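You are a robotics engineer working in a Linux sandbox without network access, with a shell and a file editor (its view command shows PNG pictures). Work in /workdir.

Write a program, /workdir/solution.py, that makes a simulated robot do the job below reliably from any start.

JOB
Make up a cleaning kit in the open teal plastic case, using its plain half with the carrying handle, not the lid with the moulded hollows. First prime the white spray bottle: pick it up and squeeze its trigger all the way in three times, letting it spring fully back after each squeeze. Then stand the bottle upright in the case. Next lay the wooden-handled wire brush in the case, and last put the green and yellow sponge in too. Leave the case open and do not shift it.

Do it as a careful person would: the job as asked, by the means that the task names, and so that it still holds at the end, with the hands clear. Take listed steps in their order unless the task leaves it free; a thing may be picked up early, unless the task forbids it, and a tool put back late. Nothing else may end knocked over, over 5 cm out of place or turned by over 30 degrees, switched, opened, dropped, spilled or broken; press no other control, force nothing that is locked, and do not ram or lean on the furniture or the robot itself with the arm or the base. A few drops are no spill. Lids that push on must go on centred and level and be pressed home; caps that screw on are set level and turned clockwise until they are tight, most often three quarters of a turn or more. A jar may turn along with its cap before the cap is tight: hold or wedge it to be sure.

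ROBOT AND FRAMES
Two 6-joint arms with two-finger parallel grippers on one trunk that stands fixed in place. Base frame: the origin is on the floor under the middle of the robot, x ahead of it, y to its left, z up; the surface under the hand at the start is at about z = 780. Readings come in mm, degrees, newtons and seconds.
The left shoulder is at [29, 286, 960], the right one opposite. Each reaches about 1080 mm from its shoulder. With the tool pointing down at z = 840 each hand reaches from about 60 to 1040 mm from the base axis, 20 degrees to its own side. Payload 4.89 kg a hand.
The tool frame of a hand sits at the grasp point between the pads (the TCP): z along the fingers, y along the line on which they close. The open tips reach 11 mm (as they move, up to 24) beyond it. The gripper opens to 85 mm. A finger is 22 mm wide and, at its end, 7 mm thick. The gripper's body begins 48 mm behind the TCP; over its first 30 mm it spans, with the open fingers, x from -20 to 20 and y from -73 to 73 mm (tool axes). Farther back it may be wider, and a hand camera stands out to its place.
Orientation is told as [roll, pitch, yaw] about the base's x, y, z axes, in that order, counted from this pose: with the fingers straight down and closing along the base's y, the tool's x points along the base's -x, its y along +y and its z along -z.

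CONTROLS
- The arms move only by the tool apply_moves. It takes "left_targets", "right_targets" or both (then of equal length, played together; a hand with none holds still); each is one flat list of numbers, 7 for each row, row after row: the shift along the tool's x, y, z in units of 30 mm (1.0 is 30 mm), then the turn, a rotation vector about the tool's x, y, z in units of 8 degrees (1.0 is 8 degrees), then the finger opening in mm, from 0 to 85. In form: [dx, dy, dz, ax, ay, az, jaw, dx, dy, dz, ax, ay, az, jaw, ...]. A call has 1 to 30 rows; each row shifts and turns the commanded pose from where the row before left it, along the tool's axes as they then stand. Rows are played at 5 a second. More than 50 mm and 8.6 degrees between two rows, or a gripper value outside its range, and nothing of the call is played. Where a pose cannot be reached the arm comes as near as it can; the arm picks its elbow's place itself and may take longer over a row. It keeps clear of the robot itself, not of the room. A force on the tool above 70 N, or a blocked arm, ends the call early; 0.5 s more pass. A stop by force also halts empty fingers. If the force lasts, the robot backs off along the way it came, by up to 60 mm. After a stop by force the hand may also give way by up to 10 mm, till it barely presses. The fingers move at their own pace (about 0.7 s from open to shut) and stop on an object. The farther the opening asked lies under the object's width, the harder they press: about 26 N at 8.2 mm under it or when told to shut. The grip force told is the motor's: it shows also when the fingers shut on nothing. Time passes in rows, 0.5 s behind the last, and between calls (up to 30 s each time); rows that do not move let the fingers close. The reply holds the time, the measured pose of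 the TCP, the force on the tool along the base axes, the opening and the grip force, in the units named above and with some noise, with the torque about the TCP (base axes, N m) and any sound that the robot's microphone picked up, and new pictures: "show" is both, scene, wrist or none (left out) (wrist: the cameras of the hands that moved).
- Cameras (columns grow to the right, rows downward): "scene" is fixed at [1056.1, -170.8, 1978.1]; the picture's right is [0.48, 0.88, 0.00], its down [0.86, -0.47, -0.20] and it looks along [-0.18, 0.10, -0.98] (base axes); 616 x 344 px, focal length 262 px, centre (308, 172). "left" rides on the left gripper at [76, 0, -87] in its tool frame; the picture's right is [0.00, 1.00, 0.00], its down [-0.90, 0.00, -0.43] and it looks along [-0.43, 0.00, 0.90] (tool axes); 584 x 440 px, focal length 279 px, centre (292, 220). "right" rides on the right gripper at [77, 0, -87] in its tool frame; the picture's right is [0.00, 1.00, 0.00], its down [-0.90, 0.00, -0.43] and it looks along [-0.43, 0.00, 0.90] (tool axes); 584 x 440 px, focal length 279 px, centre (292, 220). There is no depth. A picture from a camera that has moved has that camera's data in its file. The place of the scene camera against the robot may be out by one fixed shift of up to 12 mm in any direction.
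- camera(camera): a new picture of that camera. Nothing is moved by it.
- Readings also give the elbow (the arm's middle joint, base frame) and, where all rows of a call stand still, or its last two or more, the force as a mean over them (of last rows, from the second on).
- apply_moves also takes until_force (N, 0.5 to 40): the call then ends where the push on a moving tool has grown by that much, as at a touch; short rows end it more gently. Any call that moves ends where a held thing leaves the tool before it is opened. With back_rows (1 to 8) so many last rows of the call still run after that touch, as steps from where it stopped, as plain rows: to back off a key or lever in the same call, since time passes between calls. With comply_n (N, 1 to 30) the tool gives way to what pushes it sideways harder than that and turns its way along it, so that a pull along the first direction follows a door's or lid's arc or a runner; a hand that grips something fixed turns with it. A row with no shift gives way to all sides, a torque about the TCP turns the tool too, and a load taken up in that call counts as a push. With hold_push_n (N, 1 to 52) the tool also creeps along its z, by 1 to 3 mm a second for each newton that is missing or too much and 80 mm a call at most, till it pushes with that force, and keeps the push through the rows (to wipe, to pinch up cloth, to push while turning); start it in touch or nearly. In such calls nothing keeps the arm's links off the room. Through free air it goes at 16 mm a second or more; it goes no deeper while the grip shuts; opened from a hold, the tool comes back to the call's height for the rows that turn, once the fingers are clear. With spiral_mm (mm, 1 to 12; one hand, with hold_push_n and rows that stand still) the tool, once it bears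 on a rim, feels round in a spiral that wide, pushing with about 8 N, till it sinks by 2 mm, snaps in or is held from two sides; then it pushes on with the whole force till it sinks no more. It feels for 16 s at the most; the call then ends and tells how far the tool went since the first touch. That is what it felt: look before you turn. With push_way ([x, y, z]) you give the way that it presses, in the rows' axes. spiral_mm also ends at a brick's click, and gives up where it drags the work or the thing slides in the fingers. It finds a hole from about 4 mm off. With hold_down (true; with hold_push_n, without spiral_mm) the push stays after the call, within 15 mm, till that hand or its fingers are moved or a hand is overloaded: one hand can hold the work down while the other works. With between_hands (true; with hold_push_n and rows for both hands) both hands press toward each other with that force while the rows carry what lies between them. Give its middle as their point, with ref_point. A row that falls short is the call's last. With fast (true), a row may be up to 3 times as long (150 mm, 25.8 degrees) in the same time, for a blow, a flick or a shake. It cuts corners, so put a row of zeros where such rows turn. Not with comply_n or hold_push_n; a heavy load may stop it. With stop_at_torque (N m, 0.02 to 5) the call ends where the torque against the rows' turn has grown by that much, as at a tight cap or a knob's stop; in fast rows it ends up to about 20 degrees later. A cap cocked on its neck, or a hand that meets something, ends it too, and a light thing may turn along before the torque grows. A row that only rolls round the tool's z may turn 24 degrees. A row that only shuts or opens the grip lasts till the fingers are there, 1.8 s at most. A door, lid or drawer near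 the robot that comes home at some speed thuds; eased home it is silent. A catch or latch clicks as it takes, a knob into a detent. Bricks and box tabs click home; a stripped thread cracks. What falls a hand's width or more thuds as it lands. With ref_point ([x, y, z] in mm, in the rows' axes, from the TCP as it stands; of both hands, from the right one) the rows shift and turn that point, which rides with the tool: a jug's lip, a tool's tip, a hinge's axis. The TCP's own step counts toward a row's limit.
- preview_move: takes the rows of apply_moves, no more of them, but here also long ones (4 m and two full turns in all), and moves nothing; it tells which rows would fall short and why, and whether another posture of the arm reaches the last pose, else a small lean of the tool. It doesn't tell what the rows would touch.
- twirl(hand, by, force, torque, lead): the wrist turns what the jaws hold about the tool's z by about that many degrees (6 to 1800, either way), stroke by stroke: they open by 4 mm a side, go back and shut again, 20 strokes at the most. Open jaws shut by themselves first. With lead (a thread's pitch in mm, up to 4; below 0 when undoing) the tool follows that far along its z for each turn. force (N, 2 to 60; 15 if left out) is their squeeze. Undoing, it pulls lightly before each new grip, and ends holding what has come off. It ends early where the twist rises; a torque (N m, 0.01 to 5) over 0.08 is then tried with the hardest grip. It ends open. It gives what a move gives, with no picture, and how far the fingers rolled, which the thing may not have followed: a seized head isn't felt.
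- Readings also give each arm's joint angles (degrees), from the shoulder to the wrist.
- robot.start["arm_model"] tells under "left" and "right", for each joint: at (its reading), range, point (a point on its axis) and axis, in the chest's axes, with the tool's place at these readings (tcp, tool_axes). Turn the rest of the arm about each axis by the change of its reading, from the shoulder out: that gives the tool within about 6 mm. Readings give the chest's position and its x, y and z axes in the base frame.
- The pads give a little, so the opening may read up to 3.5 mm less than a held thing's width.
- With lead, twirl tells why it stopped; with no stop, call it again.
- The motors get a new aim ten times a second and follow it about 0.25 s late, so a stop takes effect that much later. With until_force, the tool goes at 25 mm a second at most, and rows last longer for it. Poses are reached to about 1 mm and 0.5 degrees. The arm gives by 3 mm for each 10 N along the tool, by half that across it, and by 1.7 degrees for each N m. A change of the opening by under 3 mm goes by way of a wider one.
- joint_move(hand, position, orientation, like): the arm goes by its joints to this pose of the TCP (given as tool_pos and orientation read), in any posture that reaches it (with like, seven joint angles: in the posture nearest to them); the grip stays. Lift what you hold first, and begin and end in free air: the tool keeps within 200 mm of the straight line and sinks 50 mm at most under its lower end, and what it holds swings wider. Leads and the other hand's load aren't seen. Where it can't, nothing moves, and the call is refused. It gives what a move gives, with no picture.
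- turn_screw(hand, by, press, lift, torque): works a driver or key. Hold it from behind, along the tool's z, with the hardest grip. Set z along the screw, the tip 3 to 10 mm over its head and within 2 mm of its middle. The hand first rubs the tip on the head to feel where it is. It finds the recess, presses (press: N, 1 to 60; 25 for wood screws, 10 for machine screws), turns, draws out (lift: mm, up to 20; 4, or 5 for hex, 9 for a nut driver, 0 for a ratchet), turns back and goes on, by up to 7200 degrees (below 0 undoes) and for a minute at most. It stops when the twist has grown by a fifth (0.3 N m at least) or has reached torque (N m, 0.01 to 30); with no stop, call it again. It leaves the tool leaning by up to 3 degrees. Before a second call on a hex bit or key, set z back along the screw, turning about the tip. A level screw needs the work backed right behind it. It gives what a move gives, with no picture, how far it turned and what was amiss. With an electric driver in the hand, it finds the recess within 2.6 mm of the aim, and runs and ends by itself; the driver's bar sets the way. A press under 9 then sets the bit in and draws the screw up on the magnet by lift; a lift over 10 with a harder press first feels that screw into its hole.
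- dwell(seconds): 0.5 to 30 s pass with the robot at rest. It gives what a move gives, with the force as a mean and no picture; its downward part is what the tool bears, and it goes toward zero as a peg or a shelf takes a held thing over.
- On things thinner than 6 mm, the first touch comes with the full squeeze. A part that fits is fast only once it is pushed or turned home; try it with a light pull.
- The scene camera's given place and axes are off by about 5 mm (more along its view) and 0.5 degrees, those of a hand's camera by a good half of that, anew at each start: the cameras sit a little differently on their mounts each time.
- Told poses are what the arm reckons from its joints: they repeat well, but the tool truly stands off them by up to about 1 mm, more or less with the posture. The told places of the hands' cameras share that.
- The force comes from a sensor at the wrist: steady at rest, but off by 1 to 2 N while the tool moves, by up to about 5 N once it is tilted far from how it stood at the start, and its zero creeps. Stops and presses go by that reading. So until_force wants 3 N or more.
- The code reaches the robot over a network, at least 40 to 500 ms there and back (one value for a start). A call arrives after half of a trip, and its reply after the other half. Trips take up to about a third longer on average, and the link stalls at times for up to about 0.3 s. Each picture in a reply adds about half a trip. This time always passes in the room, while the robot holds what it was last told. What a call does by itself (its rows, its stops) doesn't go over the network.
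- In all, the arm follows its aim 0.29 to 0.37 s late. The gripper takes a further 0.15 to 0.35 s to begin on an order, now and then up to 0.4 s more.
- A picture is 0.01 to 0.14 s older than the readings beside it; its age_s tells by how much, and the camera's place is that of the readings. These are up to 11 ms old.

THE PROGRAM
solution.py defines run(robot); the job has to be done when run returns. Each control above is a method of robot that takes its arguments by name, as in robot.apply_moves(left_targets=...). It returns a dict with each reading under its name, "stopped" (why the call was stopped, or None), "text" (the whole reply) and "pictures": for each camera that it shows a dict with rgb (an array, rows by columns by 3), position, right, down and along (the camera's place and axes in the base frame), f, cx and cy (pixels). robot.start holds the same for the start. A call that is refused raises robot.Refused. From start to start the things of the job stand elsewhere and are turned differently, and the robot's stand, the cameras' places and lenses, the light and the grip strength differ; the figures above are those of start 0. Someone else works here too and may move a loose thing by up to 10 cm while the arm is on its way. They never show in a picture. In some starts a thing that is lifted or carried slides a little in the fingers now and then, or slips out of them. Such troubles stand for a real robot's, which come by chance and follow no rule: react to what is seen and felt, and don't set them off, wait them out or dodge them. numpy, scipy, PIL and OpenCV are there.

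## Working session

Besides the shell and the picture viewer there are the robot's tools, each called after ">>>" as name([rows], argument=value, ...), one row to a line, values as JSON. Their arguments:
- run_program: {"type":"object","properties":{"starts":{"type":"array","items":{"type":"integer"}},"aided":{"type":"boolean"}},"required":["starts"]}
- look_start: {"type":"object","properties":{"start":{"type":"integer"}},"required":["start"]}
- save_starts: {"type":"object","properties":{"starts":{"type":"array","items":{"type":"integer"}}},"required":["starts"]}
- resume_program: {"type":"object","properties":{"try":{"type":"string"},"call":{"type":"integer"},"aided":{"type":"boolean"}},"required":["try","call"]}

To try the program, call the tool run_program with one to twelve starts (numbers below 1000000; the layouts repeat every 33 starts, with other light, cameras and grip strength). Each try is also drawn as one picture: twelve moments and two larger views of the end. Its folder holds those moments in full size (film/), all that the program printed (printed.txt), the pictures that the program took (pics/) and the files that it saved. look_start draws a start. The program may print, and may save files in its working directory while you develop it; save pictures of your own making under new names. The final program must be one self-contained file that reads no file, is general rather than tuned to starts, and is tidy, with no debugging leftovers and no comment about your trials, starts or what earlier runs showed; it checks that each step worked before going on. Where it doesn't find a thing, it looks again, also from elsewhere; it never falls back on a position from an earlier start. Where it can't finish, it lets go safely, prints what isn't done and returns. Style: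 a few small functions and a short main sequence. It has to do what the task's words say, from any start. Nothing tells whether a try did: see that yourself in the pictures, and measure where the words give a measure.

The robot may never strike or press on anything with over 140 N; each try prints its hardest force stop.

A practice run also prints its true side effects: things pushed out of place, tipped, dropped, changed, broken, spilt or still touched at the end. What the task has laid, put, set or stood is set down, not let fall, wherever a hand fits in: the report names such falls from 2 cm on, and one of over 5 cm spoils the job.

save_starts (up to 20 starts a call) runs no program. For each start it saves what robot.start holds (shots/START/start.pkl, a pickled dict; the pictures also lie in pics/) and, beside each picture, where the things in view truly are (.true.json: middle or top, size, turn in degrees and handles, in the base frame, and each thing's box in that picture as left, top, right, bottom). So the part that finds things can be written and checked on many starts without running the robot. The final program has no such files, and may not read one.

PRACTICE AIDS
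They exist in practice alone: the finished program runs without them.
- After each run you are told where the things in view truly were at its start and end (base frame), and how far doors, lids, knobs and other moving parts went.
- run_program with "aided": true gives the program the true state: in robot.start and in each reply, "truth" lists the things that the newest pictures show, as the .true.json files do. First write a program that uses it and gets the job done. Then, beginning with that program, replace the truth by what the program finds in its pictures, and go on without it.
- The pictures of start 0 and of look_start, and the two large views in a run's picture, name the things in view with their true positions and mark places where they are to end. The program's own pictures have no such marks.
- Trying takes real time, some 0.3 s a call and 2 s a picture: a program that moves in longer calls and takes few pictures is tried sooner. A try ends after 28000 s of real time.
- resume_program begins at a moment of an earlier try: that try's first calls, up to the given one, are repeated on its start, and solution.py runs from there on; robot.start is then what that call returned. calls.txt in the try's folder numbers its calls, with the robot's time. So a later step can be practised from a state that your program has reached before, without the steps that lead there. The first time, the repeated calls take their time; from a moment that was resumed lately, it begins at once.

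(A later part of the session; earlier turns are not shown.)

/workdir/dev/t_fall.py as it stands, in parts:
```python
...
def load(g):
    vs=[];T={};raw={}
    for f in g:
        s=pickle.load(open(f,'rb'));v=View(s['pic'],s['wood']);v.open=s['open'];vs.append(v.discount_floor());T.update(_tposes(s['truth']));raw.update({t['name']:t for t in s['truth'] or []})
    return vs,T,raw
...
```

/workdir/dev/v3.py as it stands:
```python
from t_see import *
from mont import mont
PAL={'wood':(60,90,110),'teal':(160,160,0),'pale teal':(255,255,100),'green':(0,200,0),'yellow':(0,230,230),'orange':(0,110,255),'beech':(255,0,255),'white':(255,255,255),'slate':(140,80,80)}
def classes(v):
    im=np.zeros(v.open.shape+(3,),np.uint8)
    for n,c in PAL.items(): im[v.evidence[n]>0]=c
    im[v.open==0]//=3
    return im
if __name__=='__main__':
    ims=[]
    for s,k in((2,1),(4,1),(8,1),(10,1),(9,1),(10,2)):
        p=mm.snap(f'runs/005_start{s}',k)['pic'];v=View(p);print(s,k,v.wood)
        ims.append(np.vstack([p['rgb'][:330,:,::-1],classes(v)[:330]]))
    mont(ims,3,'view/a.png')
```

```bash
cd /workdir; cut -c1-220 runs/017_start135/log.txt; echo; grep -A1 -E "TRIG" runs/017_start134/log.txt | cut -c1-200 | head -40
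```

```text
survey
   #1 t4.3 l n8 [560, 220, 1300, -5, 12] F[0.3, -0.2, -1.6] w85.2/85.2 g0.0 
   #2 t7.3 r n11 [620, -260, 1300, 5, 12] F[-1.0, 1.1, -1.3] w85.2/85.2 g0.0 
   #3 snap 1 left
   #4 snap 2 right
   #5 snap 3 scene
  fit case q0.95 a90742 at [ 794. -300.  780.] 68 moved [-0.1 -1.   0. ] 0.2 ERR [0.9 2.3 0. ] yaw -0.3 pitch -0.0 truetilt 0
   #6 t12.6 r n11 [822, -351, 1170, 5, 8] F[-1.3, 0.6, -1.2] w85.2/85.2 g0.1 
   #7 snap 4 right
  fit case q0.91 a70321 at [ 793. -300.  780.] 68 moved [-0.2  1.   0. ] 0.6 ERR [0.7 3.3 0. ] yaw 0.3 pitch -0.0 truetilt 0
  fit bottle q0.62 a15066 at [851. -14. 780.] 43 moved [0. 0. 0.] 0.0 ERR [ 3.6 -0.7  0. ] yaw -0.4 pitch -0.0 truetilt 0
  fit brush q0.39 a7794 at [704.  -4. 780.] 137 moved [-0.  1.  0.] 0.4 ERR [ 6.7 -2.9 -0. ] yaw 0.6 pitch -0.0 truetilt 0
  fit sponge q0.81 a4673 at [765. 101. 780.] -145 moved [-1.  1.  0.] 1.3 ERR [1.9 1.  0. ] yaw 0.0 pitch -0.0 truetilt None
  fit tester q0.58 a20378 at [960. 259. 780.] -135 moved [-1.  1.  0.] 0.0 
fetch bottle
plan_berths
  margin 6.0 cpu 6.1
take_hold right bottle 0
   #8 t25.2 l n12 [430, 480, 1199, 0, 0] F[0.5, 0.2, 0.1] w85.2/85.2 g0.1 
   #9 t28.8 r n14 [849, -16, 1125, 43, 20] F[-1.7, 1.5, -1.5] w85.2/70.4 g0.1 
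   #10 snap 5 right
  fit bottle q0.75 a10953 at [846. -18. 780.] 44 moved [-7.  1.  0.] 1.3 ERR [-3.5  0.4  0. ] yaw 0.8 pitch -0.0 truetilt 0
   #11 t30.3 r n2 [844, -21, 1124, 44, 20] F[-0.8, 0.7, -0.8] w85.2/70.4 g0.0 
   #12 t35.1 r n14g [844, -20, 1036, 44, 20] F[-0.4, 1.2, -0.1] w85.2/70.4 g0.0 
   #13 t37.1 r n1 [844, -21, 1036, 44, 20] F[-0.3, 0.7, 0.0] w85.2/24.0 g43.0 
   #14 t38.7 r n4 [844, -21, 1085, 44, 20] F[-1.1, 0.4, -9.2] w85.2/24.0 g43.3 
prime
   #15 t46.2 r n30 [506, -73, 1089, 22, 20] F[-1.4, 1.2, -8.3] w85.2/24.0 g43.1 
   #16 t47.9 r n4 [497, -121, 1085, 20, 20] F[-1.4, 1.2, -9.2] w85.2/24.0 g42.8 
   #17 t54.1 l n27 [475, -1, 1045, -70, 85] F[1.2, 0.6, -0.4] w85.2/24.0 g0.0 
  TRUTH spray bottle [851. -14. 915.] -> [ 507. -117.  964.] yaw -160.0 tilt 0
   #18 snap 6 left
  fit bottle q0.78 a7283 at [ 506. -116.  828.] 20 moved [ 5.6 -0.  -1.2] 0.0 ERR [ 0.6  0.3 -0.6] yaw 0.2 pitch -1.0 truetilt 0
   #19 t55.6 r n2 [495, -122, 1087, 20, 19] F[-1.6, 1.1, -8.6] w85.2/24.0 g43.1 
   #20 t61.6 l n18g [513, -110, 1036, -70, 85] F[1.2, 0.2, -0.7] w85.2/24.0 g0.0 
squeeze
  TRIG [0, 19.5] rF [-5.4, 0.5, -4.8] rg 42.7 mean None
   #21 t65.8 l n8 [506, -108, 1036, -70, 85] F[4.9, 0.8, -0.6] w51.7/24.0 g8.9  heard: click
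  TRIG [0, 20.0] rF [-3.8, 1.2, -4.1] rg 42.7 mean None
   #22 t67.4 l n1 [506, -108, 1036, -70, 85] F[4.7, 0.2, -0.5] w51.2/24.0 g37.6 
  TRIG [0, 20.0] rF [-4.2, 1.5, -3.7] rg 42.7 mean [4.84, 0.18, -0.65]
   #23 t68.4 l n1 [506, -108, 1036, -70, 85] F[5.0, 0.5, -0.7] w51.2/24.0 g37.7 
  TRIG [0, -0.0] rF [-1.4, 2.0, -8.2] rg 43.0 mean [1.21, 0.1, -1.07]
   #24 t71.2 l n8 [510, -108, 1038, -70, 85] F[1.5, 0.0, -0.9] w76.0/24.0 g0.1 
  TRIG [0, -0.0] rF [-1.3, 1.8, -8.6] rg 42.8 mean [1.2, 0.03, -0.94]
   #25 t72.6 l n1 [510, -108, 1038, -69, 85] F[1.4, 0.1, -0.7] w85.2/24.0 g0.0 
   #26 t74.8 l n7 [475, -3, 1046, -70, 85] F[1.5, 0.0, -0.6] w85.2/24.0 g0.1 
   #27 snap 7 left
  fit bottle q0.78 a7285 at [ 501. -121.  830.] 20 moved [0.5 0.  0. ] -0.0 ERR [ 0.7 -0.6 -0.2] yaw -0.1 pitch 0.0 truetilt 0
   #28 t76.3 r n2 [494, -122, 1087, 20, 19] F[-1.6, 1.0, -9.3] w85.2/24.0 g42.5 
   #29 t82.2 l n18g [513, -108, 1036, -70, 85] F[1.2, 0.6, -0.5] w85.2/24.0 g0.2 
squeeze
  TRIG [0, 18.8] rF [-3.9, -0.2, -5.9] rg 43.0 mean None
   #30 t85.8 l n8 [506, -107, 1035, -70, 85] F[3.4, 1.7, -0.6] w51.7/24.0 g9.4  heard: click
  TRIG [0, 20.0] rF [-4.3, -1.0, -5.1] rg 42.6 mean None
   #31 t87.4 l n1 [505, -107, 1035, -70, 85] F[4.5, 2.0, -0.9] w50.3/24.0 g36.9 
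  TRIG [0, 20.0] rF [-4.7, -1.3, -4.2] rg 42.7 mean [4.39, 2.11, -0.88]
   #32 t88.4 l n1 [505, -107, 1035, -70, 85] F[4.5, 2.1, -0.9] w50.3/24.0 g36.0 
  TRIG [0, -0.0] rF [-1.6, 1.3, -8.2] rg 43.0 mean [1.21, 0.32, -0.31]
   #33 t91.0 l n8 [511, -109, 1037, -70, 85] F[1.0, 0.4, -0.2] w76.3/24.0 g0.0 
  TRIG [0, -0.0] rF [-1.8, 1.5, -8.3] rg 42.7 mean [1.28, 0.48, -0.35]
   #34 t92.5 l n1 [511, -109, 1037, -70, 85] F[1.3, 0.7, -0.6] w85.2/24.0 g0.0 
   #35 t94.7 l n7 [473, -2, 1046, -70, 85] F[1.5, 0.2, -0.9] w85.2/24.0 g0.0 
   #36 snap 8 left
  fit bottle q0.79 a7153 at [ 499. -120.  831.] 20 moved [-0.   0.   0.5] -0.0 ERR [-0.2  0.1  0.9] yaw 0.0 pitch 0.1 truetilt 0
   #37 t96.2 r n2 [494, -122, 1086, 20, 19] F[-0.8, 0.9, -7.9] w85.2/24.0 g42.6 
   #38 t102.1 l n18g [514, -109, 1036, -70, 85] F[1.3, 0.1, -0.8] w85.2/24.0 g0.0 
squeeze
  TRIG [0, 15.4] rF [1.6, -2.0, -6.6] rg 42.7 mean None
   #39 t106.0 l n8 [506, -107, 1035, -70, 85] F[-2.0, 3.7, -0.8] w53.6/24.0 g11.4 stopped in row 8 (left hand): the held thing left the tool; the commanded pose is now the measured one heard: click
  TRIG [1, 20.0] rF [3.0, -4.8, -6.0] rg 43.3 mean None
   #40 t107.0 l n1 [505, -107, 1036, -70, 85] F[-2.4, 5.8, -2.7] w50.3/24.0 g41.9 
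  TRIG [1, 20.0] rF [2.7, -4.7, -6.1] rg 42.5 mean [-2.56, 5.74, -2.97]
   #41 t108.0 l n1 [505, -107, 1036, -70, 85] F[-2.6, 6.0, -2.7] w50.3/24.0 g41.1 
  TRIG [0, -0.0] rF [-1.5, 0.7, -8.9] rg 42.8 mean [0.74, 0.43, -0.93]
   #42 t111.7 l n8 [513, -109, 1037, -70, 85] F[0.7, 0.3, -0.7] w76.3/24.0 g0.1 
  TRIG [0, -0.0] rF [-1.4, 1.0, -9.0] rg 43.5 mean [0.75, 0.39, -0.91]
   #43 t112.9 l n1 [514, -109, 1037, -70, 85] F[0.9, 0.4, -1.1] w85.2/24.0 g0.0 
   #44 t115.1 l n7 [473, -2, 1046, -70, 85] F[1.4, -0.2, -0.9] w85.2/24.0 g0.1 
   #45 snap 9 left
  fit bottle q0.78 a7258 at [ 500. -117.  830.] 20 moved [ 5.7  0.  -0.4] -0.0 ERR [ 1.1 -0.2 -0.5] yaw 0.4 pitch -0.8 truetilt 0
   #46 t116.6 r n2 [494, -122, 1086, 20, 18] F[-2.1, 1.2, -8.2] w85.2/24.0 g42.9 
   #47 t122.8 l n27 [429, 480, 1198, 0, 0] F[0.2, 0.1, -0.4] w85.2/24.0 g0.1 
stow bottle
plan_berths
  margin 6.0 cpu 6.9
   #48 t136.8 r n30 [871, -272, 1136, 67, 18] F[-0.6, 0.6, -8.6] w85.2/24.0 g42.9 
   #49 t138.1 r n3 [894, -281, 1135, 69, 18] F[-1.0, 1.1, -8.1] w85.2/24.0 g42.5 
set_down right
   #50 t139.3 r n2 [894, -282, 1134, 68, 18] F[-1.5, 1.2, -8.4] w85.2/24.0 g42.9 
   #51 t144.3 r n16g [893, -281, 1044, 68, 18] F[-1.6, 0.7, -8.1] w85.2/24.0 g42.9 stopped in row 14 (right hand): the force on the tool changed by as much as was asked; the commanded pose now lies on the row's line, as 
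   #52 t145.9 r n1 [892, -280, 1045, 68, 18] F[-1.2, 0.7, -1.8] w85.2/60.4 g0.0 
   #53 t147.8 r n6 [893, -281, 1134, 69, 18] F[-1.1, 0.1, -1.3] w85.2/60.4 g0.1 
  TRUTH spray bottle [ 501. -117.  966.] -> [ 895. -274.  923.] yaw -112.0 tilt 0
   #54 snap 10 right
  fit bottle q0.85 a10278 at [ 892. -280.  788.] 68 moved [-5.  2.  0.] -0.0 ERR [-2.9  1.1  0. ] yaw 0.3 pitch -0.0 truetilt 0
fetch brush
plan_berths
  margin 9.2 cpu 4.3
take_hold right brush 0
   #55 t153.6 l n2 [430, 480, 1200, 0, 0] F[0.4, 0.2, -0.3] w85.2/60.4 g0.1 
   #56 t160.0 r n28 [688, 10, 902, -43, 20] F[-1.2, 1.1, -1.1] w85.2/54.4 g0.0 
   #57 snap 11 right
  fit brush q0.97 a13726 at [705.  -9. 780.] 136 moved [-4.1  3.2  0. ] -0.4 ERR [ 2.5  0.3 -0. ] yaw 0.1 pitch -0.0 truetilt 0
   #58 t161.5 r n2 [689, 6, 903, -44, 20] F[-0.6, 1.3, -1.4] w85.2/54.4 g0.1 
   #59 t166.4 r n14g [689, 6, 813, -44, 20] F[-2.2, 1.3, -0.7] w85.2/54.4 g0.0 
   #60 t167.9 r n1 [689, 6, 813, -44, 20] F[-1.8, 0.1, -0.5] w85.2/29.6 g42.5 
   #61 t169.5 r n4 [689, 6, 863, -44, 20] F[-0.7, 0.9, -2.4] w85.2/29.6 g42.6 
stow brush
plan_berths
  margin 9.2 cpu 3.4
   #62 t181.1 r n30 [699, -522, 936, 9, 20] F[-1.7, 1.3, -2.1] w85.2/29.6 g42.9 
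   #63 t186.5 r n23 [925, -382, 911, 68, 20] F[-1.5, 0.6, -2.1] w85.2/29.6 g43.1 
set_down right
   #64 t187.6 r n2 [925, -382, 911, 68, 20] F[-1.1, 0.5, -1.9] w85.2/29.6 g43.3 
   #65 t192.7 r n16g [925, -382, 821, 68, 20] F[-0.8, 0.4, 0.4] w85.2/29.6 g43.1 stopped in row 14 (right hand): the force on the tool changed by as much as was asked; the commanded pose now lies on the row's line, as fa
   #66 t194.1 r n1 [925, -382, 821, 68, 20] F[-0.7, 0.5, -0.4] w85.2/44.0 g0.0 
   #67 t196.0 r n6 [924, -382, 911, 68, 20] F[-0.8, 0.2, -0.9] w85.2/44.0 g0.0 
  TRUTH wire brush [707. -11. 800.] -> [ 934. -360.  808.] yaw -112.0 tilt 0
   #68 snap 12 right
  fit brush q0.93 a13548 at [ 932. -361.  788.] -112 moved [-0. -1.  0.] 0.0 ERR [ 1.8 -1.2 -0. ] yaw 0.3 pitch -0.0 truetilt 0
fetch sponge
plan_berths
  margin 6.2 cpu 0.5
take_hold right sponge 0
   #69 t198.1 l n2 [430, 480, 1200, 0, 0] F[0.1, 0.2, -0.1] w85.2/44.0 g0.1 
   #70 t204.6 r n27 [763, 101, 894, 36, 0] F[-0.3, 0.4, -0.3] w85.2/44.0 g0.1 
   #71 t206.2 r n1 [764, 100, 894, 36, 0] F[-0.4, 0.5, -1.0] w85.2/85.2 g0.0 
   #72 snap 13 right
  fit sponge q0.99 a12223 at [762.  99. 780.] -145 moved [4. 0. 0.] 0.0 ERR [-2.1  1.   0. ] yaw 0.0 pitch -0.0 truetilt None
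   #73 t207.7 r n2 [762, 99, 895, 35, 0] F[-0.8, 0.3, -1.5] w85.2/85.2 g0.0 
   #74 t212.6 r n14g [761, 99, 804, 35, 0] F[-0.3, 0.2, -0.4] w85.2/85.2 g0.0 
   #75 t214.1 r n1 [762, 99, 806, 35, 0] F[-0.5, 0.2, 2.2] w85.2/51.7 g6.0 
   #76 t215.7 r n4 [761, 98, 855, 35, 0] F[-0.5, 0.8, -1.0] w85.2/51.7 g5.6 
stow sponge
plan_berths
  margin 6.2 cpu 0.1
   #77 t223.0 r n30 [754, -288, 928, -21, 0] F[-1.4, 0.9, -0.9] w85.2/51.7 g5.1 
   #78 t225.8 r n10 [837, -403, 902, -22, 0] F[-0.8, 0.7, -0.7] w85.2/51.7 g4.3 
set_down right
   #79 t226.9 r n2 [837, -403, 902, -22, 0] F[-0.9, 0.3, -0.4] w85.2/51.7 g4.9 
   #80 t232.0 r n16g [837, -403, 814, -22, 0] F[-0.5, 0.9, 1.2] w85.2/51.7 g5.5 stopped in row 15 (right hand): the force on the tool changed by as much as was asked; the commanded pose now lies on the row's line, as far
   #81 t233.3 r n1 [837, -403, 813, -22, 0] F[-0.6, 0.4, -0.5] w85.2/74.8 g0.1 
   #82 t235.3 r n6 [837, -403, 903, -22, 0] F[-0.8, -0.1, -1.7] w85.2/74.8 g0.0 
  TRUTH sponge [764.  99. 796.] -> [ 839. -404.  804.] yaw None tilt None
   #83 snap 14 right
  fit sponge q0.95 a11898 at [ 837. -402.  788.] 158 moved [-0. -1.  0.] 0.0 ERR [-2.1  1.2 -0. ] yaw 0.3 pitch -0.0 truetilt None
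   #84 t240.0 r n18 [821, -350, 1170, 5, 8] F[-1.5, 0.1, -1.2] w85.2/74.8 g0.0 
   #85 t241.4 r n1 [821, -350, 1170, 5, 8] F[-1.5, 0.0, -1.0] w85.2/85.2 g0.0 
   #86 snap 15 right
  fit case q0.68 a68550 at [ 789. -305.  780.] 71 moved [-6.7  1.9  0. ] 2.3 ERR [-0.5  5.2  0. ] yaw 0.6 pitch -0.0 truetilt 0
  fit bottle q0.69 a9131 at [ 892. -278.  788.] 72 moved [ 2. -0.  0.] 3.8 ERR [ 2.1 -1.   0. ] yaw 2.2 pitch -0.0 truetilt 0
  fit brush q0.49 a2836 at [ 934. -359.  788.] -112 moved [-3.  1.  0.] 0.0 ERR [-1.2 -0.2 -0. ] yaw 0.3 pitch -0.0 truetilt 0
  fit sponge q0.95 a2811 at [ 837. -402.  788.] 157 moved [0. 0. 0.] -1.3 ERR [-2.1  1.1 -0. ] yaw -1.0 pitch -0.0 truetilt None
   #87 t246.0 r n16 [431, -481, 1200, 0, 0] F[-0.4, 0.4, -1.1] w85.2/85.2 g0.0 

  TRIG [2, 20.0] rF [-2.8, -0.3, -4.8] rg 36.8 mean None
   #34 t105.4 l n8 [656, -78, 1035, -70, 86] F[3.8, 1.6, 1.0] w49.7/24.1 g10.9  heard: click
  TRIG [2, 20.0] rF [-3.1, -1.7, -4.7] rg 37.4 mean None
   #35 t107.4 l n1 [656, -78, 1035, -70, 85] F[4.6, 2.4, 1.2] w49.7/24.1 g34.8 
  TRIG [2, 20.0] rF [-3.2, -1.3, -4.6] rg 36.9 mean [4.57, 2.24, 0.73]
   #36 t108.7 l n1 [656, -78, 1035, -70, 85] F[4.6, 2.0, 1.0] w49.7/24.1 g34.3 
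  TRIG [2, -0.0] rF [-0.9, 0.2, -7.0] rg 36.8 mean [1.53, 1.49, 0.99]
   #37 t111.6 l n8 [661, -79, 1036, -70, 85] F[1.3, 1.3, 0.9] w76.0/24.1 g0.1 
  TRIG [2, -0.0] rF [-1.2, -0.3, -7.0] rg 36.8 mean [1.64, 1.44, 0.81]
   #38 t113.3 l n1 [661, -79, 1036, -70, 85] F[1.6, 1.1, 0.5] w85.0/24.1 g0.1 
--
  TRIG [1, 14.5] rF [3.6, -2.3, -4.9] rg 36.8 mean None
   #43 t127.8 l n8 [658, -76, 1035, -70, 85] F[-2.2, 3.5, 0.7] w53.3/24.1 g10.7 stopped in row 8 (left hand): the held thing left the tool; the commanded pose is now the measured one heard: click, cli
  TRIG [2, 20.0] rF [4.0, -2.1, -3.5] rg 36.8 mean None
   #44 t129.2 l n1 [656, -77, 1036, -70, 85] F[-3.2, 3.8, 1.1] w49.3/24.1 g36.0 
  TRIG [2, 20.0] rF [4.6, -2.3, -3.3] rg 37.0 mean [-3.48, 3.51, 1.13]
   #45 t130.5 l n1 [656, -77, 1036, -70, 85] F[-3.6, 3.6, 1.1] w49.3/24.1 g35.5 
  TRIG [1, -0.0] rF [-0.8, -0.1, -7.1] rg 36.3 mean [1.63, 1.66, 0.94]
   #46 t134.7 l n8 [664, -79, 1037, -69, 85] F[1.6, 1.8, 0.9] w76.0/24.1 g0.0 
  TRIG [1, -0.0] rF [-0.8, -0.1, -6.9] rg 37.3 mean [1.73, 1.77, 0.87]
   #47 t136.4 l n1 [664, -79, 1037, -69, 85] F[1.4, 1.5, 0.4] w85.3/24.1 g0.0 
--
  TRIG [1, 17.0] rF [-3.5, -1.2, -5.1] rg 36.5 mean None
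   #52 t151.4 l n8 [656, -78, 1036, -70, 85] F[4.8, 1.8, 1.1] w51.8/24.1 g8.3  heard: click
  TRIG [1, 20.0] rF [-3.6, -2.6, -3.7] rg 37.1 mean None
   #53 t153.5 l n1 [656, -78, 1036, -70, 85] F[4.9, 3.0, 1.4] w50.0/24.1 g35.2 
  TRIG [1, 20.0] rF [-4.2, -1.1, -4.1] rg 36.8 mean [4.92, 2.01, 1.32]
   #54 t154.8 l n1 [655, -78, 1036, -70, 85] F[4.7, 2.2, 1.0] w50.0/24.1 g34.6 
  TRIG [1, -0.0] rF [-0.6, 0.0, -6.6] rg 37.0 mean [1.8, 1.47, 1.27]
   #55 t157.8 l n8 [661, -79, 1037, -70, 85] F[1.6, 1.4, 1.6] w76.0/24.1 g0.0 
  TRIG [1, -0.0] rF [-0.9, -0.5, -7.0] rg 36.8 mean [1.82, 1.47, 1.28]
   #56 t159.6 l n1 [661, -79, 1036, -70, 85] F[2.2, 1.5, 1.3] w85.0/24.1 g0.0 
```

View /workdir/runs/017_start135/film.png

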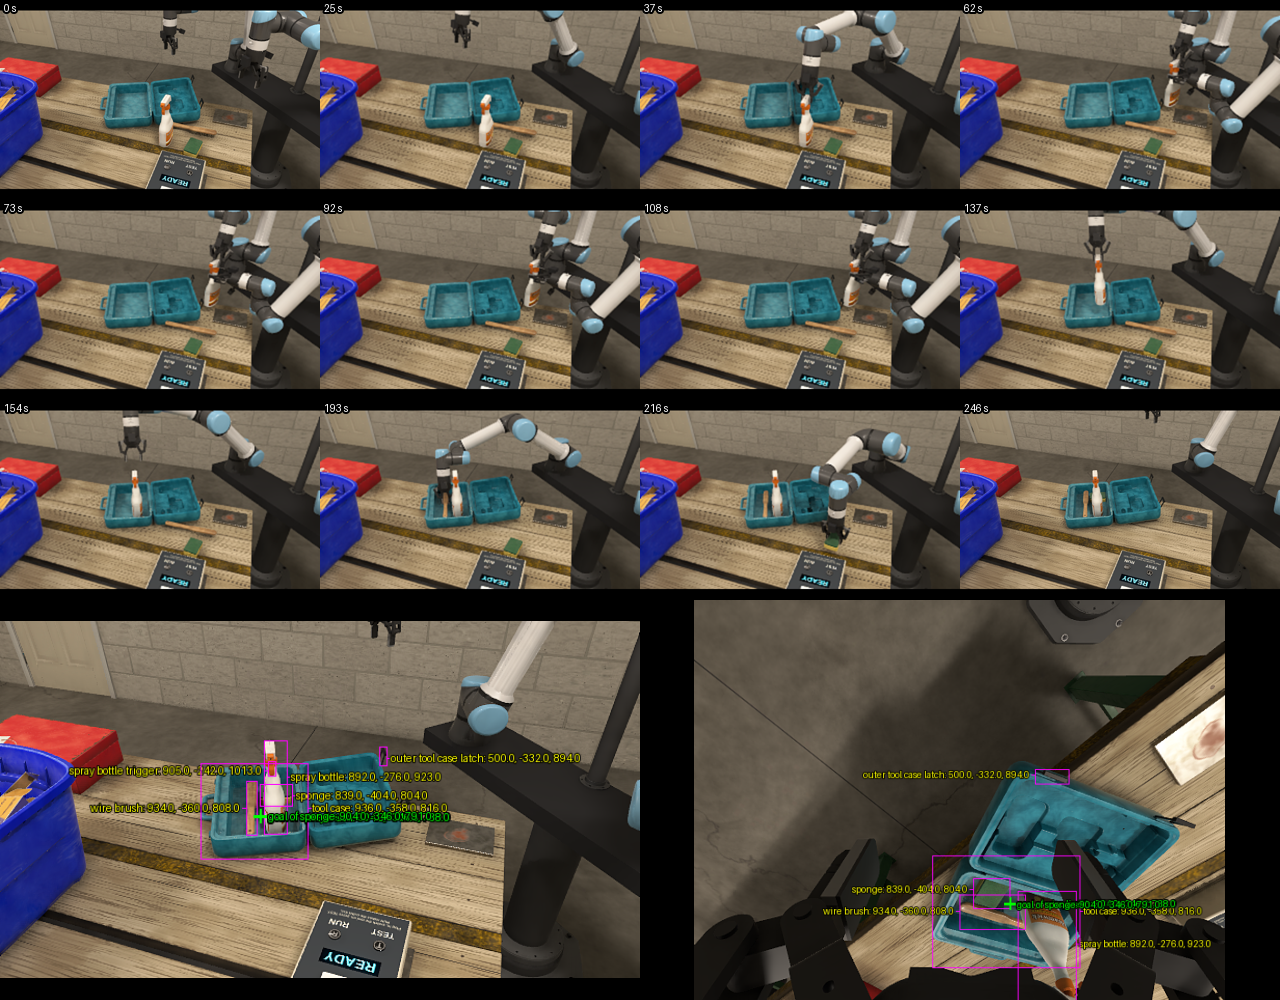

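```bash
cd /workdir; python3 - <<'E'
import pickle,glob
for f in sorted(glob.glob('runs/017_start135/snap_*.pkl')):
    s=pickle.load(open(f,'rb'))
    print(f[-18:],[(t['name'][:12],t['centre'],t.get('now',t.get('yaw'))) for t in s['truth'] if 'latch' in t['name'] or t['name']=='tool case'])
s=pickle.load(open('runs/017_start135/snap_004_right.pkl','rb'))
print([t for t in s['truth'] if 'latch' in t['name']])
E
cat src/a_head.py src/d_plan.py
```

```text
/snap_001_left.pkl [('tool case', [936.0, -358.0, 816.0], 68.0), ('outer tool c', [501.0, -318.0, 894.0], 17.0), ('inner tool c', [598.0, -81.0, 894.0], 17.0)]
snap_002_right.pkl [('tool case', [936.0, -358.0, 816.0], 68.0), ('outer tool c', [501.0, -318.0, 894.0], 17.0), ('inner tool c', [598.0, -81.0, 894.0], 17.0)]
snap_003_scene.pkl [('tool case', [936.0, -358.0, 816.0], 68.0), ('outer tool c', [501.0, -318.0, 894.0], 17.0), ('inner tool c', [598.0, -81.0, 894.0], 17.0)]
snap_004_right.pkl [('tool case', [936.0, -358.0, 816.0], 68.0), ('outer tool c', [501.0, -318.0, 894.0], 17.0), ('inner tool c', [598.0, -81.0, 894.0], 17.0)]
snap_005_right.pkl [('tool case', [936.0, -358.0, 816.0], 68.0), ('inner tool c', [598.0, -81.0, 894.0], 17.0)]
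/snap_006_left.pkl [('tool case', [936.0, -358.0, 816.0], 68.0), ('inner tool c', [598.0, -81.0, 894.0], 17.0), ('outer tool c', [501.0, -318.0, 894.0], 17.0)]
/snap_007_left.pkl [('tool case', [936.0, -358.0, 816.0], 68.0), ('inner tool c', [598.0, -81.0, 894.0], 17.0), ('outer tool c', [501.0, -318.0, 894.0], 17.0)]
/snap_008_left.pkl [('tool case', [936.0, -358.0, 816.0], 68.0), ('inner tool c', [598.0, -81.0, 894.0], 17.0), ('outer tool c', [501.0, -318.0, 894.0], 17.0)]
/snap_009_left.pkl [('tool case', [936.0, -358.0, 816.0], 68.0), ('inner tool c', [598.0, -81.0, 894.0], 17.0), ('outer tool c', [501.0, -318.0, 894.0], 17.0)]
snap_010_right.pkl [('tool case', [936.0, -358.0, 816.0], 68.0), ('inner tool c', [598.0, -81.0, 894.0], 17.0)]
snap_011_right.pkl [('tool case', [936.0, -358.0, 816.0], 68.0), ('inner tool c', [598.0, -81.0, 894.0], 17.0), ('outer tool c', [501.0, -318.0, 894.0], 17.0)]
snap_012_right.pkl [('tool case', [936.0, -358.0, 816.0], 70.0), ('outer tool c', [500.0, -332.0, 894.0], 17.0), ('inner tool c', [586.0, -91.0, 892.0], 25.5)]
snap_013_right.pkl [('tool case', [936.0, -358.0, 816.0], 70.0), ('inner tool c', [586.0, -91.0, 892.0], 25.5)]
snap_014_right.pkl [('tool case', [936.0, -358.0, 816.0], 70.0), ('outer tool c', [500.0, -332.0, 894.0], 17.0), ('inner tool c', [586.0, -91.0, 892.0], 25.5)]
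snap_015_right.pkl [('tool case', [936.0, -358.0, 816.0], 70.0), ('outer tool c', [500.0, -332.0, 894.0], 17.0), ('inner tool c', [586.0, -91.0, 892.0], 25.5)]
[{'name': 'outer tool case latch', 'centre': [501.0, -318.0, 894.0], 'handles': [[495.0, -315.0, 901.0]], 'moves': 'turns', 'axis': [-0.38, -0.93, 0.0], 'pivot': [507.0, -320.0, 867.0], 'now': 17.0, 'shut_open': [0.0, 100.0]}, {'name': 'inner tool case latch', 'centre': [598.0, -81.0, 894.0], 'handles': [[592.0, -78.0, 901.0]], 'moves': 'turns', 'axis': [-0.38, -0.93, 0.0], 'pivot': [604.0, -83.0, 867.0], 'now': 17.0, 'shut_open': [0.0, 100.0]}]
"""Prime the spray bottle, then pack bottle, wire brush and sponge into the teal case.

Things are found by fitting coloured shape models to the pictures. The right hand packs the
case; what it cannot take suitably where it stands is first set down at a free spot of the
bench. The left hand squeezes the trigger while the right hand holds the bottle.

Units are mm and degrees. A thing's pose is a 4 x 4 matrix. A hand's pose is (x, y, z, heading,
tilt): the fingers close along a level line and lean from straight down towards the heading.
"""
from collections import namedtuple
from contextlib import suppress
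from itertools import chain, cycle, product

import cv2
import numpy as np
from scipy.ndimage import map_coordinates
from scipy.spatial.distance import cdist
from scipy.spatial.transform import Rotation

BENCH = 780.0
SIDE = {"left": 1, "right": -1}
OTHER = {"left": "right", "right": "left"}
CHANCE = np.random.default_rng(0)       # for sampling among too many plans to try them all


# ---------------------------------------------------------------- geometry

def frame(position=(0, 0, 0), yaw=0.0, pitch=0.0, roll=0.0):
    """Pose matrix, or a stack of them."""
    position = np.asarray(position, float)
    angles = np.stack(np.broadcast_arrays(roll, pitch, yaw, position[..., 0])[:3], -1)
    pose = np.zeros(angles.shape[:-1] + (4, 4))
    turns = Rotation.from_euler("xyz", angles.reshape(-1, 3), degrees=True).as_matrix()
    pose[..., :3, :3] = turns.reshape(angles.shape + (3,))
    pose[..., :3, 3], pose[..., 3, 3] = position, 1
    return pose


def apply(pose, points):
    return np.asarray(points) @ np.swapaxes(pose[..., :3, :3], -1, -2) + pose[..., None, :3, 3]


def heading(vector):
    return np.degrees(np.arctan2(vector[..., 1], vector[..., 0]))


def levelled(pose, height):
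    return frame((*pose[:2, 3], height), heading(pose[:3, 0]))


def wrap(angle):
    return (angle + 180) % 360 - 180


def eased(steps):
    """Shares of a way from 0 to 1 that start and end gently."""
    share = np.linspace(0, 1, steps + 1)
    return share ** 2 * (3 - 2 * share)


def grid(*axes):
    return np.stack(np.meshgrid(*axes, indexing="ij"), -1).reshape(-1, len(axes)).astype(float)


# ---------------------------------------------------------------- reach and clearance

# Boxes (x0, x1, y0, y1, z0, z1) that the arms and what they carry have to keep off.
SOLIDS = {
    "bottle": [(-54, 54, -30, 30, 0, 150), (-44, 58, -18, 18, 150, 271)],
    "fallen bottle": [(0, 150, -54, 54, 0, 60), (150, 271, -58, 58, 10, 47)],
    "brush": [(-135, 135, -16, 16, 0, 40)],
    "sponge": [(-48, 48, -33, 33, 0, 32)],
    "tester": [(-152, 152, -102, 102, 0, 76)],
    "obstacle": [(-50, 50, -50, 50, 0, 60)],
    "case": [(-180, -155, -250, 0, 0, 72), (155, 180, -250, 0, 0, 72), (-180, 180, -250, -230, 0, 72),
             (-180, 180, -250, -212, 0, 60), (-60, 60, -290, -250, 0, 62), (132, 180, -128, 0, 0, 58),
             (-180, 180, -22, 20, 0, 73), (-180, 180, 20, 255, 0, 94),
             (-155, -100, 235, 275, 0, 128), (100, 155, 235, 275, 0, 128)],
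}
FLOOR = np.array([0, -116, 8])          # the middle of the plain half's floor in the case's frame
HOVER = 90.0                            # the hand comes down on things from this far above
LIFT = 50.0                             # things are carried this high over the bare bench
ROOMY = 20.0                            # more room than this counts no better
TIGHT = 4.0                             # less room than this is avoided
LAST_RESORT = -10.0                     # the boxes and balls are generous, so this may still fit


def tool(hand_pose):
    """Tool frame for (x, y, z, heading, tilt)."""
    hand_pose = np.asarray(hand_pose, float)
    return frame(hand_pose[..., :3], hand_pose[..., 3], -hand_pose[..., 4]) * [-1, 1, -1, 1]


def shifted(pose, up=0, back=0):
    moved = pose.copy()
    moved[..., :3, 3] += np.array([0, 0, up]) - back * pose[..., :3, 2]
    return moved


def shoulder(hand):
    return np.array([60, 420 * SIDE[hand], 960.0])


def arm_plane(hand, pose):
    """The wrist's place, and the heading of the upright plane in which the arm bends."""
    wrist = pose[..., :3, 3] - 242 * pose[..., :3, 2]
    span = wrist - shoulder(hand)
    swing = np.arcsin(134 / np.maximum(np.hypot(span[..., 0], span[..., 1]), 134))
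    return wrist, heading(span) + SIDE[hand] * np.degrees(swing)


def hand_pose_of(hand, pose):
    """(x, y, z, heading, tilt) of tool frames, with the heading that the wrist can roll to."""
    plane = arm_plane(hand, pose)[1]
    ahead = np.cross(pose[..., :3, 1], [0, 0, 1])
    tilt = np.degrees(np.arctan2((ahead * pose[..., :3, 2]).sum(-1), -pose[..., 2, 2]))
    return np.concatenate([pose[..., :3, 3], np.stack([plane + wrap(heading(ahead) - plane), tilt], -1)], -1)


def winding(starts, goals):
    """A price, in mm of room, for turning the right hand far between two tool frames."""
    return ((hand_pose_of("right", goals) - hand_pose_of("right", starts))[..., 3] / 100) ** 2


def moved_balls(pose, balls):
    centres = apply(pose, balls[:, :3])
    return np.concatenate([centres, np.broadcast_to(balls[:, 3:], centres.shape[:-1] + (1,))], -1)


def hand_balls(jaw):
    """Balls (x, y, z, radius) that cover the camera, the gripper's body and its fingers."""
    half, out = jaw / 2, 13 * (1 - (jaw / 85) ** 2)
    finger = [(x, half + 6, z + out, 8) for x in (-5, 5) for z in (3, -10, -23)]
    finger += [(x, half + 20, out - 45, 12) for x in (-4, 4)] + [(0, half / 2 + 41, -58, 12), (0, 56, -76, 14)]
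    body = [(80, 0, -100, 24), (0, 0, -122, 44), (-42, 0, -100, 24), (0, 0, -80, 32), (0, 0, -180, 44)]
    return np.array(body + finger + [(x, -y, z, r) for x, y, z, r in finger], float)


def thing_balls(name):
    """Balls that fill out a loose thing."""
    centres = np.vstack([grid(np.linspace(x0 + 13, x1 - 13, (x1 - x0) // 20), [y0 + 13, y1 - 13],
                              np.linspace(z0 + 13, z1 - 13, 1 + (z1 - z0) // 50))
                         for x0, x1, y0, y1, z0, z1 in SOLIDS[name]])
    return np.insert(centres, 3, 13, axis=1)


def arm_balls(hand, pose, jaw):
    """Balls that cover the arm at these tool frames, and its margin to its own limits and the bench."""
    wrist, plane = arm_plane(hand, pose)
    out, left = np.moveaxis(frame(yaw=plane)[..., :3, :2], -1, 0)
    link = np.cross(pose[..., :3, 2], left)
    link /= np.linalg.norm(link, axis=-1, keepdims=True)
    bend = wrist - 100 * link + 134 * SIDE[hand] * left
    span = bend - shoulder(hand)
    stretch = np.linalg.norm(span, axis=-1, keepdims=True)
    along = (stretch ** 2 + 425 ** 2 - 392 ** 2) / (2 * stretch)
    rise = np.sqrt(np.maximum(425 ** 2 - along ** 2, 0))
    elbow = shoulder(hand) + (along * span + rise * np.cross(span, left)) / stretch
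    links = [wrist, wrist - 100 * link] + [bend + share * (elbow - bend) for share in (0, .2, .4, .6, .8, 1)]
    links = np.insert(np.stack(links, -2), 3, 62, axis=-1)
    balls = np.concatenate([moved_balls(pose, hand_balls(jaw)), links], -2)
    roll = np.degrees(np.arccos(np.clip(-(pose[..., :3, 0] * link).sum(-1), -1, 1)))
    splay = np.degrees(np.arcsin(np.abs((pose[..., :3, 2] * left).sum(-1))))
    own_gap = (np.linalg.norm(balls[..., :2, :3] - bend[..., None, :], axis=-1) - balls[..., :2, 3]).min(-1) - 60
    height = np.where(balls[..., 3] > 20, balls[..., 2] - balls[..., 3] - BENCH - 15, ROOMY).min(-1)
    limits = [816 - stretch[..., 0], stretch[..., 0] - 300, 4 * (174 - roll), 4 * (71 - splay), own_gap, height]
    return balls, np.min(limits, 0)


def box_gap(points, low, high):
    beyond = np.maximum(low - points, points - high)
    return np.linalg.norm(np.maximum(beyond, 0), axis=-1) + np.minimum(beyond.max(-1), 0)


def clearance(balls, things):
    """The least gap between each set of balls and the things."""
    gap = np.full(balls.shape[:-1], ROOMY)
    for name, pose in things.items():
        boxes = np.array(SOLIDS[name], float)
        local = (balls[..., :3] - pose[:3, 3]) @ pose[:3, :3]
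        margin = balls[..., 3:] + ROOMY
        near = ((local > boxes[:, ::2].min(0) - margin) & (local < boxes[:, 1::2].max(0) + margin)).all(-1)
        gaps = np.min([box_gap(local[near], box[::2], box[1::2]) for box in boxes], 0) - balls[..., 3][near]
        gap[near] = np.minimum(gap[near], gaps)
    return gap.min(-1)


def room(hand, poses, jaw, things):
    """The margin that the arm has to everything at each of these tool frames."""
    balls, margin = arm_balls(hand, poses, jaw)
    near = margin > LAST_RESORT
    margin[near] = np.minimum(margin[near], clearance(balls[near], things))
    return margin


# ---------------------------------------------------------------- planning

def grasps(height, tilts, ahead):
    """Tool frames in a thing's frame: closing across it, the camera on either side."""
    return tool([(x, 0, height, turn, tilt * (-1 if turn else 1))
                 for tilt in tilts for x in ahead(tilt) for turn in (0, 180)])


GRASPS = {"bottle": grasps(255, range(-70, 71, 10), lambda tilt: [max(-3, -tilt / 4)]),
          "fallen bottle": grasps(33, range(-30, 21, 10), lambda tilt: [208 + tilt / 10]),
          "brush": grasps(33, range(-40, 41, 10), lambda tilt: [20 - tilt / 10, -55 - tilt / 10]),
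          "sponge": grasps(25, range(-40, 41, 10), lambda tilt: [-tilt / 5])}
# Finger openings: on the way to a thing, to grip it, the least and most it then reads, to let it go.
Jaws = namedtuple("Jaws", "take grip least most release")
JAWS = {"bottle": Jaws(70, 10, 19, 29, 60), "fallen bottle": Jaws(52, 10, 22, 38, 50),
        "brush": Jaws(54, 6, 15, 40, 44), "sponge": Jaws(85, 50, 46, 60, 74)}
SKEWS = {"bottle": (0, -10, 10, -20, 20, -30, 30, -40, 40), "brush": (0,), "sponge": (0,)}
ORDER = ("bottle", "brush", "sponge")


def awkwardness(holds, failed):
    """A price, in mm of room, for holding a thing off its middle, with a leaning hand, or as failed before."""
    alike = sum(holds[:, :3, 0] @ hold[:3, 0] > .9 for hold in failed)
    return np.abs(holds[:, 0, 3]) / 15 + holds[:, 2, 2] + 1 + 15 * alike


def without(things, name):
    return {other: pose for other, pose in things.items() if other != name}


def working_room(hand, name, places, holds, things, jaw):
    """Margin for coming straight down to a thing at each place (rows) with each hold (columns)."""
    poses, others = places[:, None] @ holds, without(things, name)
    margin = room(hand, poses, jaw, others)
    for up in (HOVER, HOVER / 2):
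        near = margin > LAST_RESORT
        margin[near] = np.minimum(margin[near], room(hand, shifted(poses[near], up), jaw, others))
    return margin


def berths(name, holds, things):
    """Places along either side of the case's floor, and the right arm's margin for each with each hold."""
    if name == "brush":
        spots = grid(range(-12, 13, 6), np.r_[-61:-26:6, 25:44:6], [0, -4, 4, -8, 8, 180, 176, 184, 172, 188])
    else:
        spots = grid(np.r_[-110:-29:10, 30:111:10], np.r_[-56:-25:10, 23:59:7], range(0, 360, 15))
    places = things["case"] @ frame(FLOOR + np.insert(spots[:, :2], 2, 0, axis=1), spots[:, 2])
    own = clearance(moved_balls(places, thing_balls(name)), without(things, name))
    places, own = places[own > 0], own[own > 0]
    return places, np.minimum(working_room("right", name, places, holds, things, JAWS[name].release), own[:, None])


def plan_berths(names, holds, things):
    """Places for the first of these things, with margins that allow for those that follow it."""
    places, margin = berths(names[0], holds, things)
    chosen = np.argsort(-np.minimum(margin.max(1, initial=-99), 14) + 3 * CHANCE.random(len(margin)))[:300]
    places, margin = places[chosen], margin[chosen]
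    stages, outlook = [(names[0], places)], np.full(len(places), ROOMY)
    for name, count in zip(names[1:], (150, 400) if len(names) > 2 else (1500,)):
        spots, fits = berths(name, GRASPS[name], without(things, names[0]))
        chosen = np.argsort(-np.minimum(fits, 14).ravel() + 6 * CHANCE.random(fits.size))[:count]
        spot, hold = np.unravel_index(chosen, fits.shape)
        balls = np.concatenate([arm_balls("right", spots[spot] @ GRASPS[name][hold], JAWS[name].release)[0],
                                moved_balls(spots[spot], thing_balls(name))], 1)
        outlook = np.minimum(outlook[..., None], fits[spot, hold])
        for axis, (earlier, poses) in enumerate(stages):
            gaps = np.array([clearance(balls, {earlier: pose}) for pose in poses])
            outlook = np.minimum(outlook, np.expand_dims(gaps, tuple(k for k in range(len(stages)) if k != axis)))
        stages.append((name, spots[spot]))
    outlook = outlook.max(tuple(range(1, outlook.ndim)), initial=-99)
    return places, np.minimum(margin, outlook[:, None] + 3)
```

```bash
cd /workdir; cat src/b_shapes.py
```

```text
# ---------------------------------------------------------------- shapes of the things

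def block(x0, x1, y0, y1, z0, z1, radius=0):
    """Corners of an upright box with rounded vertical edges."""
    angle = np.radians(np.arange(4)[:, None] * 90 + [0, 30, 60, 90])
    x = np.c_[[x1 - radius, x0 + radius, x0 + radius, x1 - radius]] + radius * np.cos(angle)
    y = np.c_[[y1 - radius, y1 - radius, y0 + radius, y0 + radius]] + radius * np.sin(angle)
    return np.unique([(u, v, z) for u, v in zip(x.flat, y.flat) for z in (z0, z1)], axis=0)


def rings(*levels):
    """Points of a body made of level ellipses (height, half length, half width)."""
    angle = np.radians(np.arange(0, 360, 22.5))
    return np.array([(a * np.cos(t), b * np.sin(t), z) for z, a, b in levels for t in angle])


def slab(half_width, *outline):
    return np.array([(x, y, z) for x, z in outline for y in (-half_width, half_width)], float)


def posed(parts, pose):
    return [(colour, apply(pose, corners)) for colour, corners in parts]


# What each thing looks like: convex parts (colour, corners); the first part is the easiest to spot.
# The bottle's x is its nozzle, the brush's x its head; the case's origin is under its hinge.
LOOKS = {
    "bottle": [("orange", rings((209, 16.5, 16.5), (227, 16.5, 16.5))),
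               ("orange", rings((227, 10.5, 10.5), (238, 10.5, 10.5))),
               ("orange", slab(5, (33, 245), (41, 246), (48, 221), (41, 221))),
               ("orange", slab(5, (48, 221), (41, 221), (40, 201), (45, 201))),
               ("orange", block(47, 58, -7.5, 7.5, 253, 265)),
               ("white", rings((180, 13.5, 13.5), (208, 13.5, 13.5))),
               ("white", slab(12, (-39, 230), (-31, 259), (-22, 266), (46, 269), (46, 251), (-34, 227))),
               ("white", rings((150, 30, 20), (180, 14, 14))),
               ("white", rings((96, 53, 29), (110, 52, 28), (150, 30, 20))),
               ("label", rings((0, 50, 27), (96, 53, 29)))],
    "brush": [("beech", block(-5, 132, -14, 14, 25, 35, 12)),
              ("beech", block(-135, 5, -10, 10, 28, 37, 9)),
              ("bristles", block(8, 126, -10, 10, 2, 20))],
    "sponge": [("green", block(-45, 45, -30, 30, 26, 31, 8)),
               ("yellow", block(-45, 45, -30, 30, 0, 26, 8))],
    "case": [("teal", block(-179, 179, -253, 0, 16, 69, 27)),
             ("teal", block(-176, 176, 0, 258, 25, 90, 27)),
             ("teal", block(-55, 55, -288, -272, 45, 53, 3)),
             ("pale teal", block(-100, 100, -165, -65, 40, 40)),
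             ("deep teal", block(-100, 100, 65, 165, 50, 50))],
    "tester": [("slate", block(-145, 145, -94, 94, 70, 72))],
}
NECK_AND_TRIGGER = LOOKS["bottle"][:6]

# The other ways a thing may lie after a fall. A fallen bottle's x runs from its foot to its head.
ON_ITS_SIDE = frame((0, 0, 29), [90, -90], 0, [90, -90])
TOPPLED = {
    "bottle": [posed(LOOKS["bottle"], pose) for pose in ON_ITS_SIDE],
    "brush": [posed(LOOKS["brush"], frame((0, 19 * side, 14), roll=90 * side)) for side in (1, -1)]
    + [posed([LOOKS["brush"][k] for k in (1, 0, 2)], frame((0, 0, 37), roll=180))],
    "sponge": [posed(LOOKS["sponge"][::-1], frame((0, 0, 31), roll=180))],
}
```

```bash
cd /workdir; sed -n 1,80p src/c_see.py; cat dev/sv.py; grep -n "^62\b\|^ *62" runs/017_start135/calls.txt | cut -c1-300; ls runs/017_start135
```

```text
# ---------------------------------------------------------------- seeing

# Ranges of log(red / green), log(green / blue) and brightness, all relative to the bench's wood.
COLOURS = {
    "wood": ((-.06, .05), (-.09, .14), (.45, 2)),
    "teal": ((-9, -.25), (-.55, -.12), (.15, 2)),
    "pale teal": ((-.72, -.2), (-.55, -.12), (.15, 2)),
    "deep teal": ((-9, -.72), (-.55, -.12), (.15, 2)),
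    "green": ((-1, -.25), (0, .5), (.2, 1.1)),
    "yellow": ((-.2, .2), (.25, 2), (.3, 2)),
    "orange": ((.25, 1), (.05, 2), (.3, 2)),
    "beech": ((-.1, .25), (-.22, .3), (.5, 2)),
    "white": ((-.2, .04), (-.35, -.09), (.65, 2)),
    "slate": ((-.25, -.08), (-.36, -.16), (.3, .8)),
    "dark": ((-.2, .2), (-.15, .4), (0, .55)),
}
WEIGHT = {"orange": 3}                  # nothing else here is orange, while much is pale


class View:
    """A picture as evidence: for each colour 1 where it shows, below 0 where not, 0 where hidden."""

    def __init__(self, picture, wood=(.13, .3, 175), leeway=.14):
        self.position = np.array(picture["position"], float)
        self.axes = np.array([picture["right"], picture["down"], picture["along"]])
        self.focal, self.centre = picture["f"], np.array([picture["cx"], picture["cy"]]) - .5
        rgb = cv2.GaussianBlur(picture["rgb"].astype(np.float32), (0, 0), .8) + 3
        tone = np.dstack([np.log(rgb[..., :2] / rgb[..., 1:]), rgb.max(2)])
        self.open = np.ones(rgb.shape[:2], np.uint8)
        bench = self.read(tone, grid(range(450, 1200, 8), range(-450, 400, 8), [BENCH]))
        bench = bench[(np.abs(bench - [*wood[:2], 171]) < (leeway, leeway, 81)).all(1)]
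        self.wood = np.median(bench, 0) if len(bench) > 500 else wood
        tone = (tone - [*self.wood[:2], 0]) / [1, 1, self.wood[2]]
        shows = {name: cv2.inRange(tone, *zip(*ranges)) > 0 for name, ranges in COLOURS.items()}
        # Beech is a little pinker than the bench. Glare and overexposure take some of that away.
        pink = (tone - [0, 0, 1]) @ [1, -.22, .1] + .06 * np.clip((rgb.max(2) - 240) / 15, 0, 1)
        shows["wood"] &= pink < .04
        shows["label"] = shows["white"] | shows["orange"] | shows["yellow"]
        shows["bristles"] = shows["dark"] | shows["slate"] | shows["white"]
        against = np.where(shows["wood"], -1, -.4)
        self.evidence = {name: np.where(mask, 1, against).astype(np.float32) for name, mask in shows.items()}
        self.evidence["beech"] = np.where(shows["beech"], np.clip(50 * (pink - .018), -1, 1), -.6)

    def project(self, points):
        """Pixels and depths of points."""
        local = (points - self.position) @ self.axes.T
        return self.centre + self.focal * local[..., :2] / np.maximum(local[..., 2:], 1), local[..., 2]

    def hide(self, balls):
        """Ignore what lies behind these balls (x, y, z, radius)."""
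        for pixel, depth, radius in zip(*self.project(balls[:, :3]), balls[:, 3]):
            if depth > 1.5 * radius:
                cv2.circle(self.open, np.int32(pixel).tolist(), int(self.focal * radius / depth), 0, -1)

    def discount_floor(self):
        """The grey floor passes for white, so white is to count over the bench only."""
        wood = cv2.morphologyEx(np.uint8(self.evidence["wood"] > 0), cv2.MORPH_OPEN, np.ones((9, 9)))
        if wood.any():
            off_bench = cv2.fillConvexPoly(np.ones_like(wood), cv2.convexHull(cv2.findNonZero(wood)), 0) > 0
            self.evidence["white"][off_bench] = self.evidence["label"][off_bench] = 0
        return self

    def read(self, image, points):
        """An image's values at these points of the room; 0 where they are out of sight."""
        pixel, depth = self.project(points)
        last = np.array(self.open.shape[::-1]) - 1
        column, row = np.moveaxis(np.clip(pixel + .5, 0, last).astype(int), -1, 0)
        seen = (depth > 20) & ((pixel >= 0) & (pixel <= last)).all(-1) & (self.open[row, column] > 0)
        values = image[row, column]
        values[~seen] = 0
        return values

    def sample(self, colour, points):
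        return self.read(self.evidence[colour], points)

    def match(self, parts, pose):
        """Draw the parts at this pose; give the summed evidence under them and their visible area."""
        drawn = []
        for colour, corners in parts:
            pixel, depth = self.project(apply(pose, corners))
import sys,glob,pickle,cv2,numpy as np
sys.path.insert(0,'/workdir/dev')
from v3 import *
ims=[]
for a in sys.argv[1:]:
    r,k=a.split(':');c=k.endswith('c');k=int(k.rstrip('c'))
    s=mm.snap(f'/workdir/runs/{r}',k);v=View(s['pic'],s['wood']);v.open=s['open']
    for im in [s['pic']['rgb'][...,::-1].copy()]+([classes(v)] if c else []):
        if s['cam']!='scene':im=im[::-1,::-1].copy()
        cv2.putText(im,a,(5,20),0,.6,(0,255,255),2);ims.append(im)
mont(ims,3 if len(ims) in(3,5,6,9) else 4 if len(ims)>6 else 2,'/workdir/view/a.png')
62:62 181.1 s apply_moves
calls.txt
film
film.png
log.txt
pics
printed.txt
snap_001_left.pkl
snap_002_right.pkl
snap_003_scene.pkl
snap_004_right.pkl
snap_005_right.pkl
snap_006_left.pkl
snap_007_left.pkl
snap_008_left.pkl
snap_009_left.pkl
snap_010_right.pkl
snap_011_right.pkl
snap_012_right.pkl
snap_013_right.pkl
snap_014_right.pkl
snap_015_right.pkl
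solution.py
```

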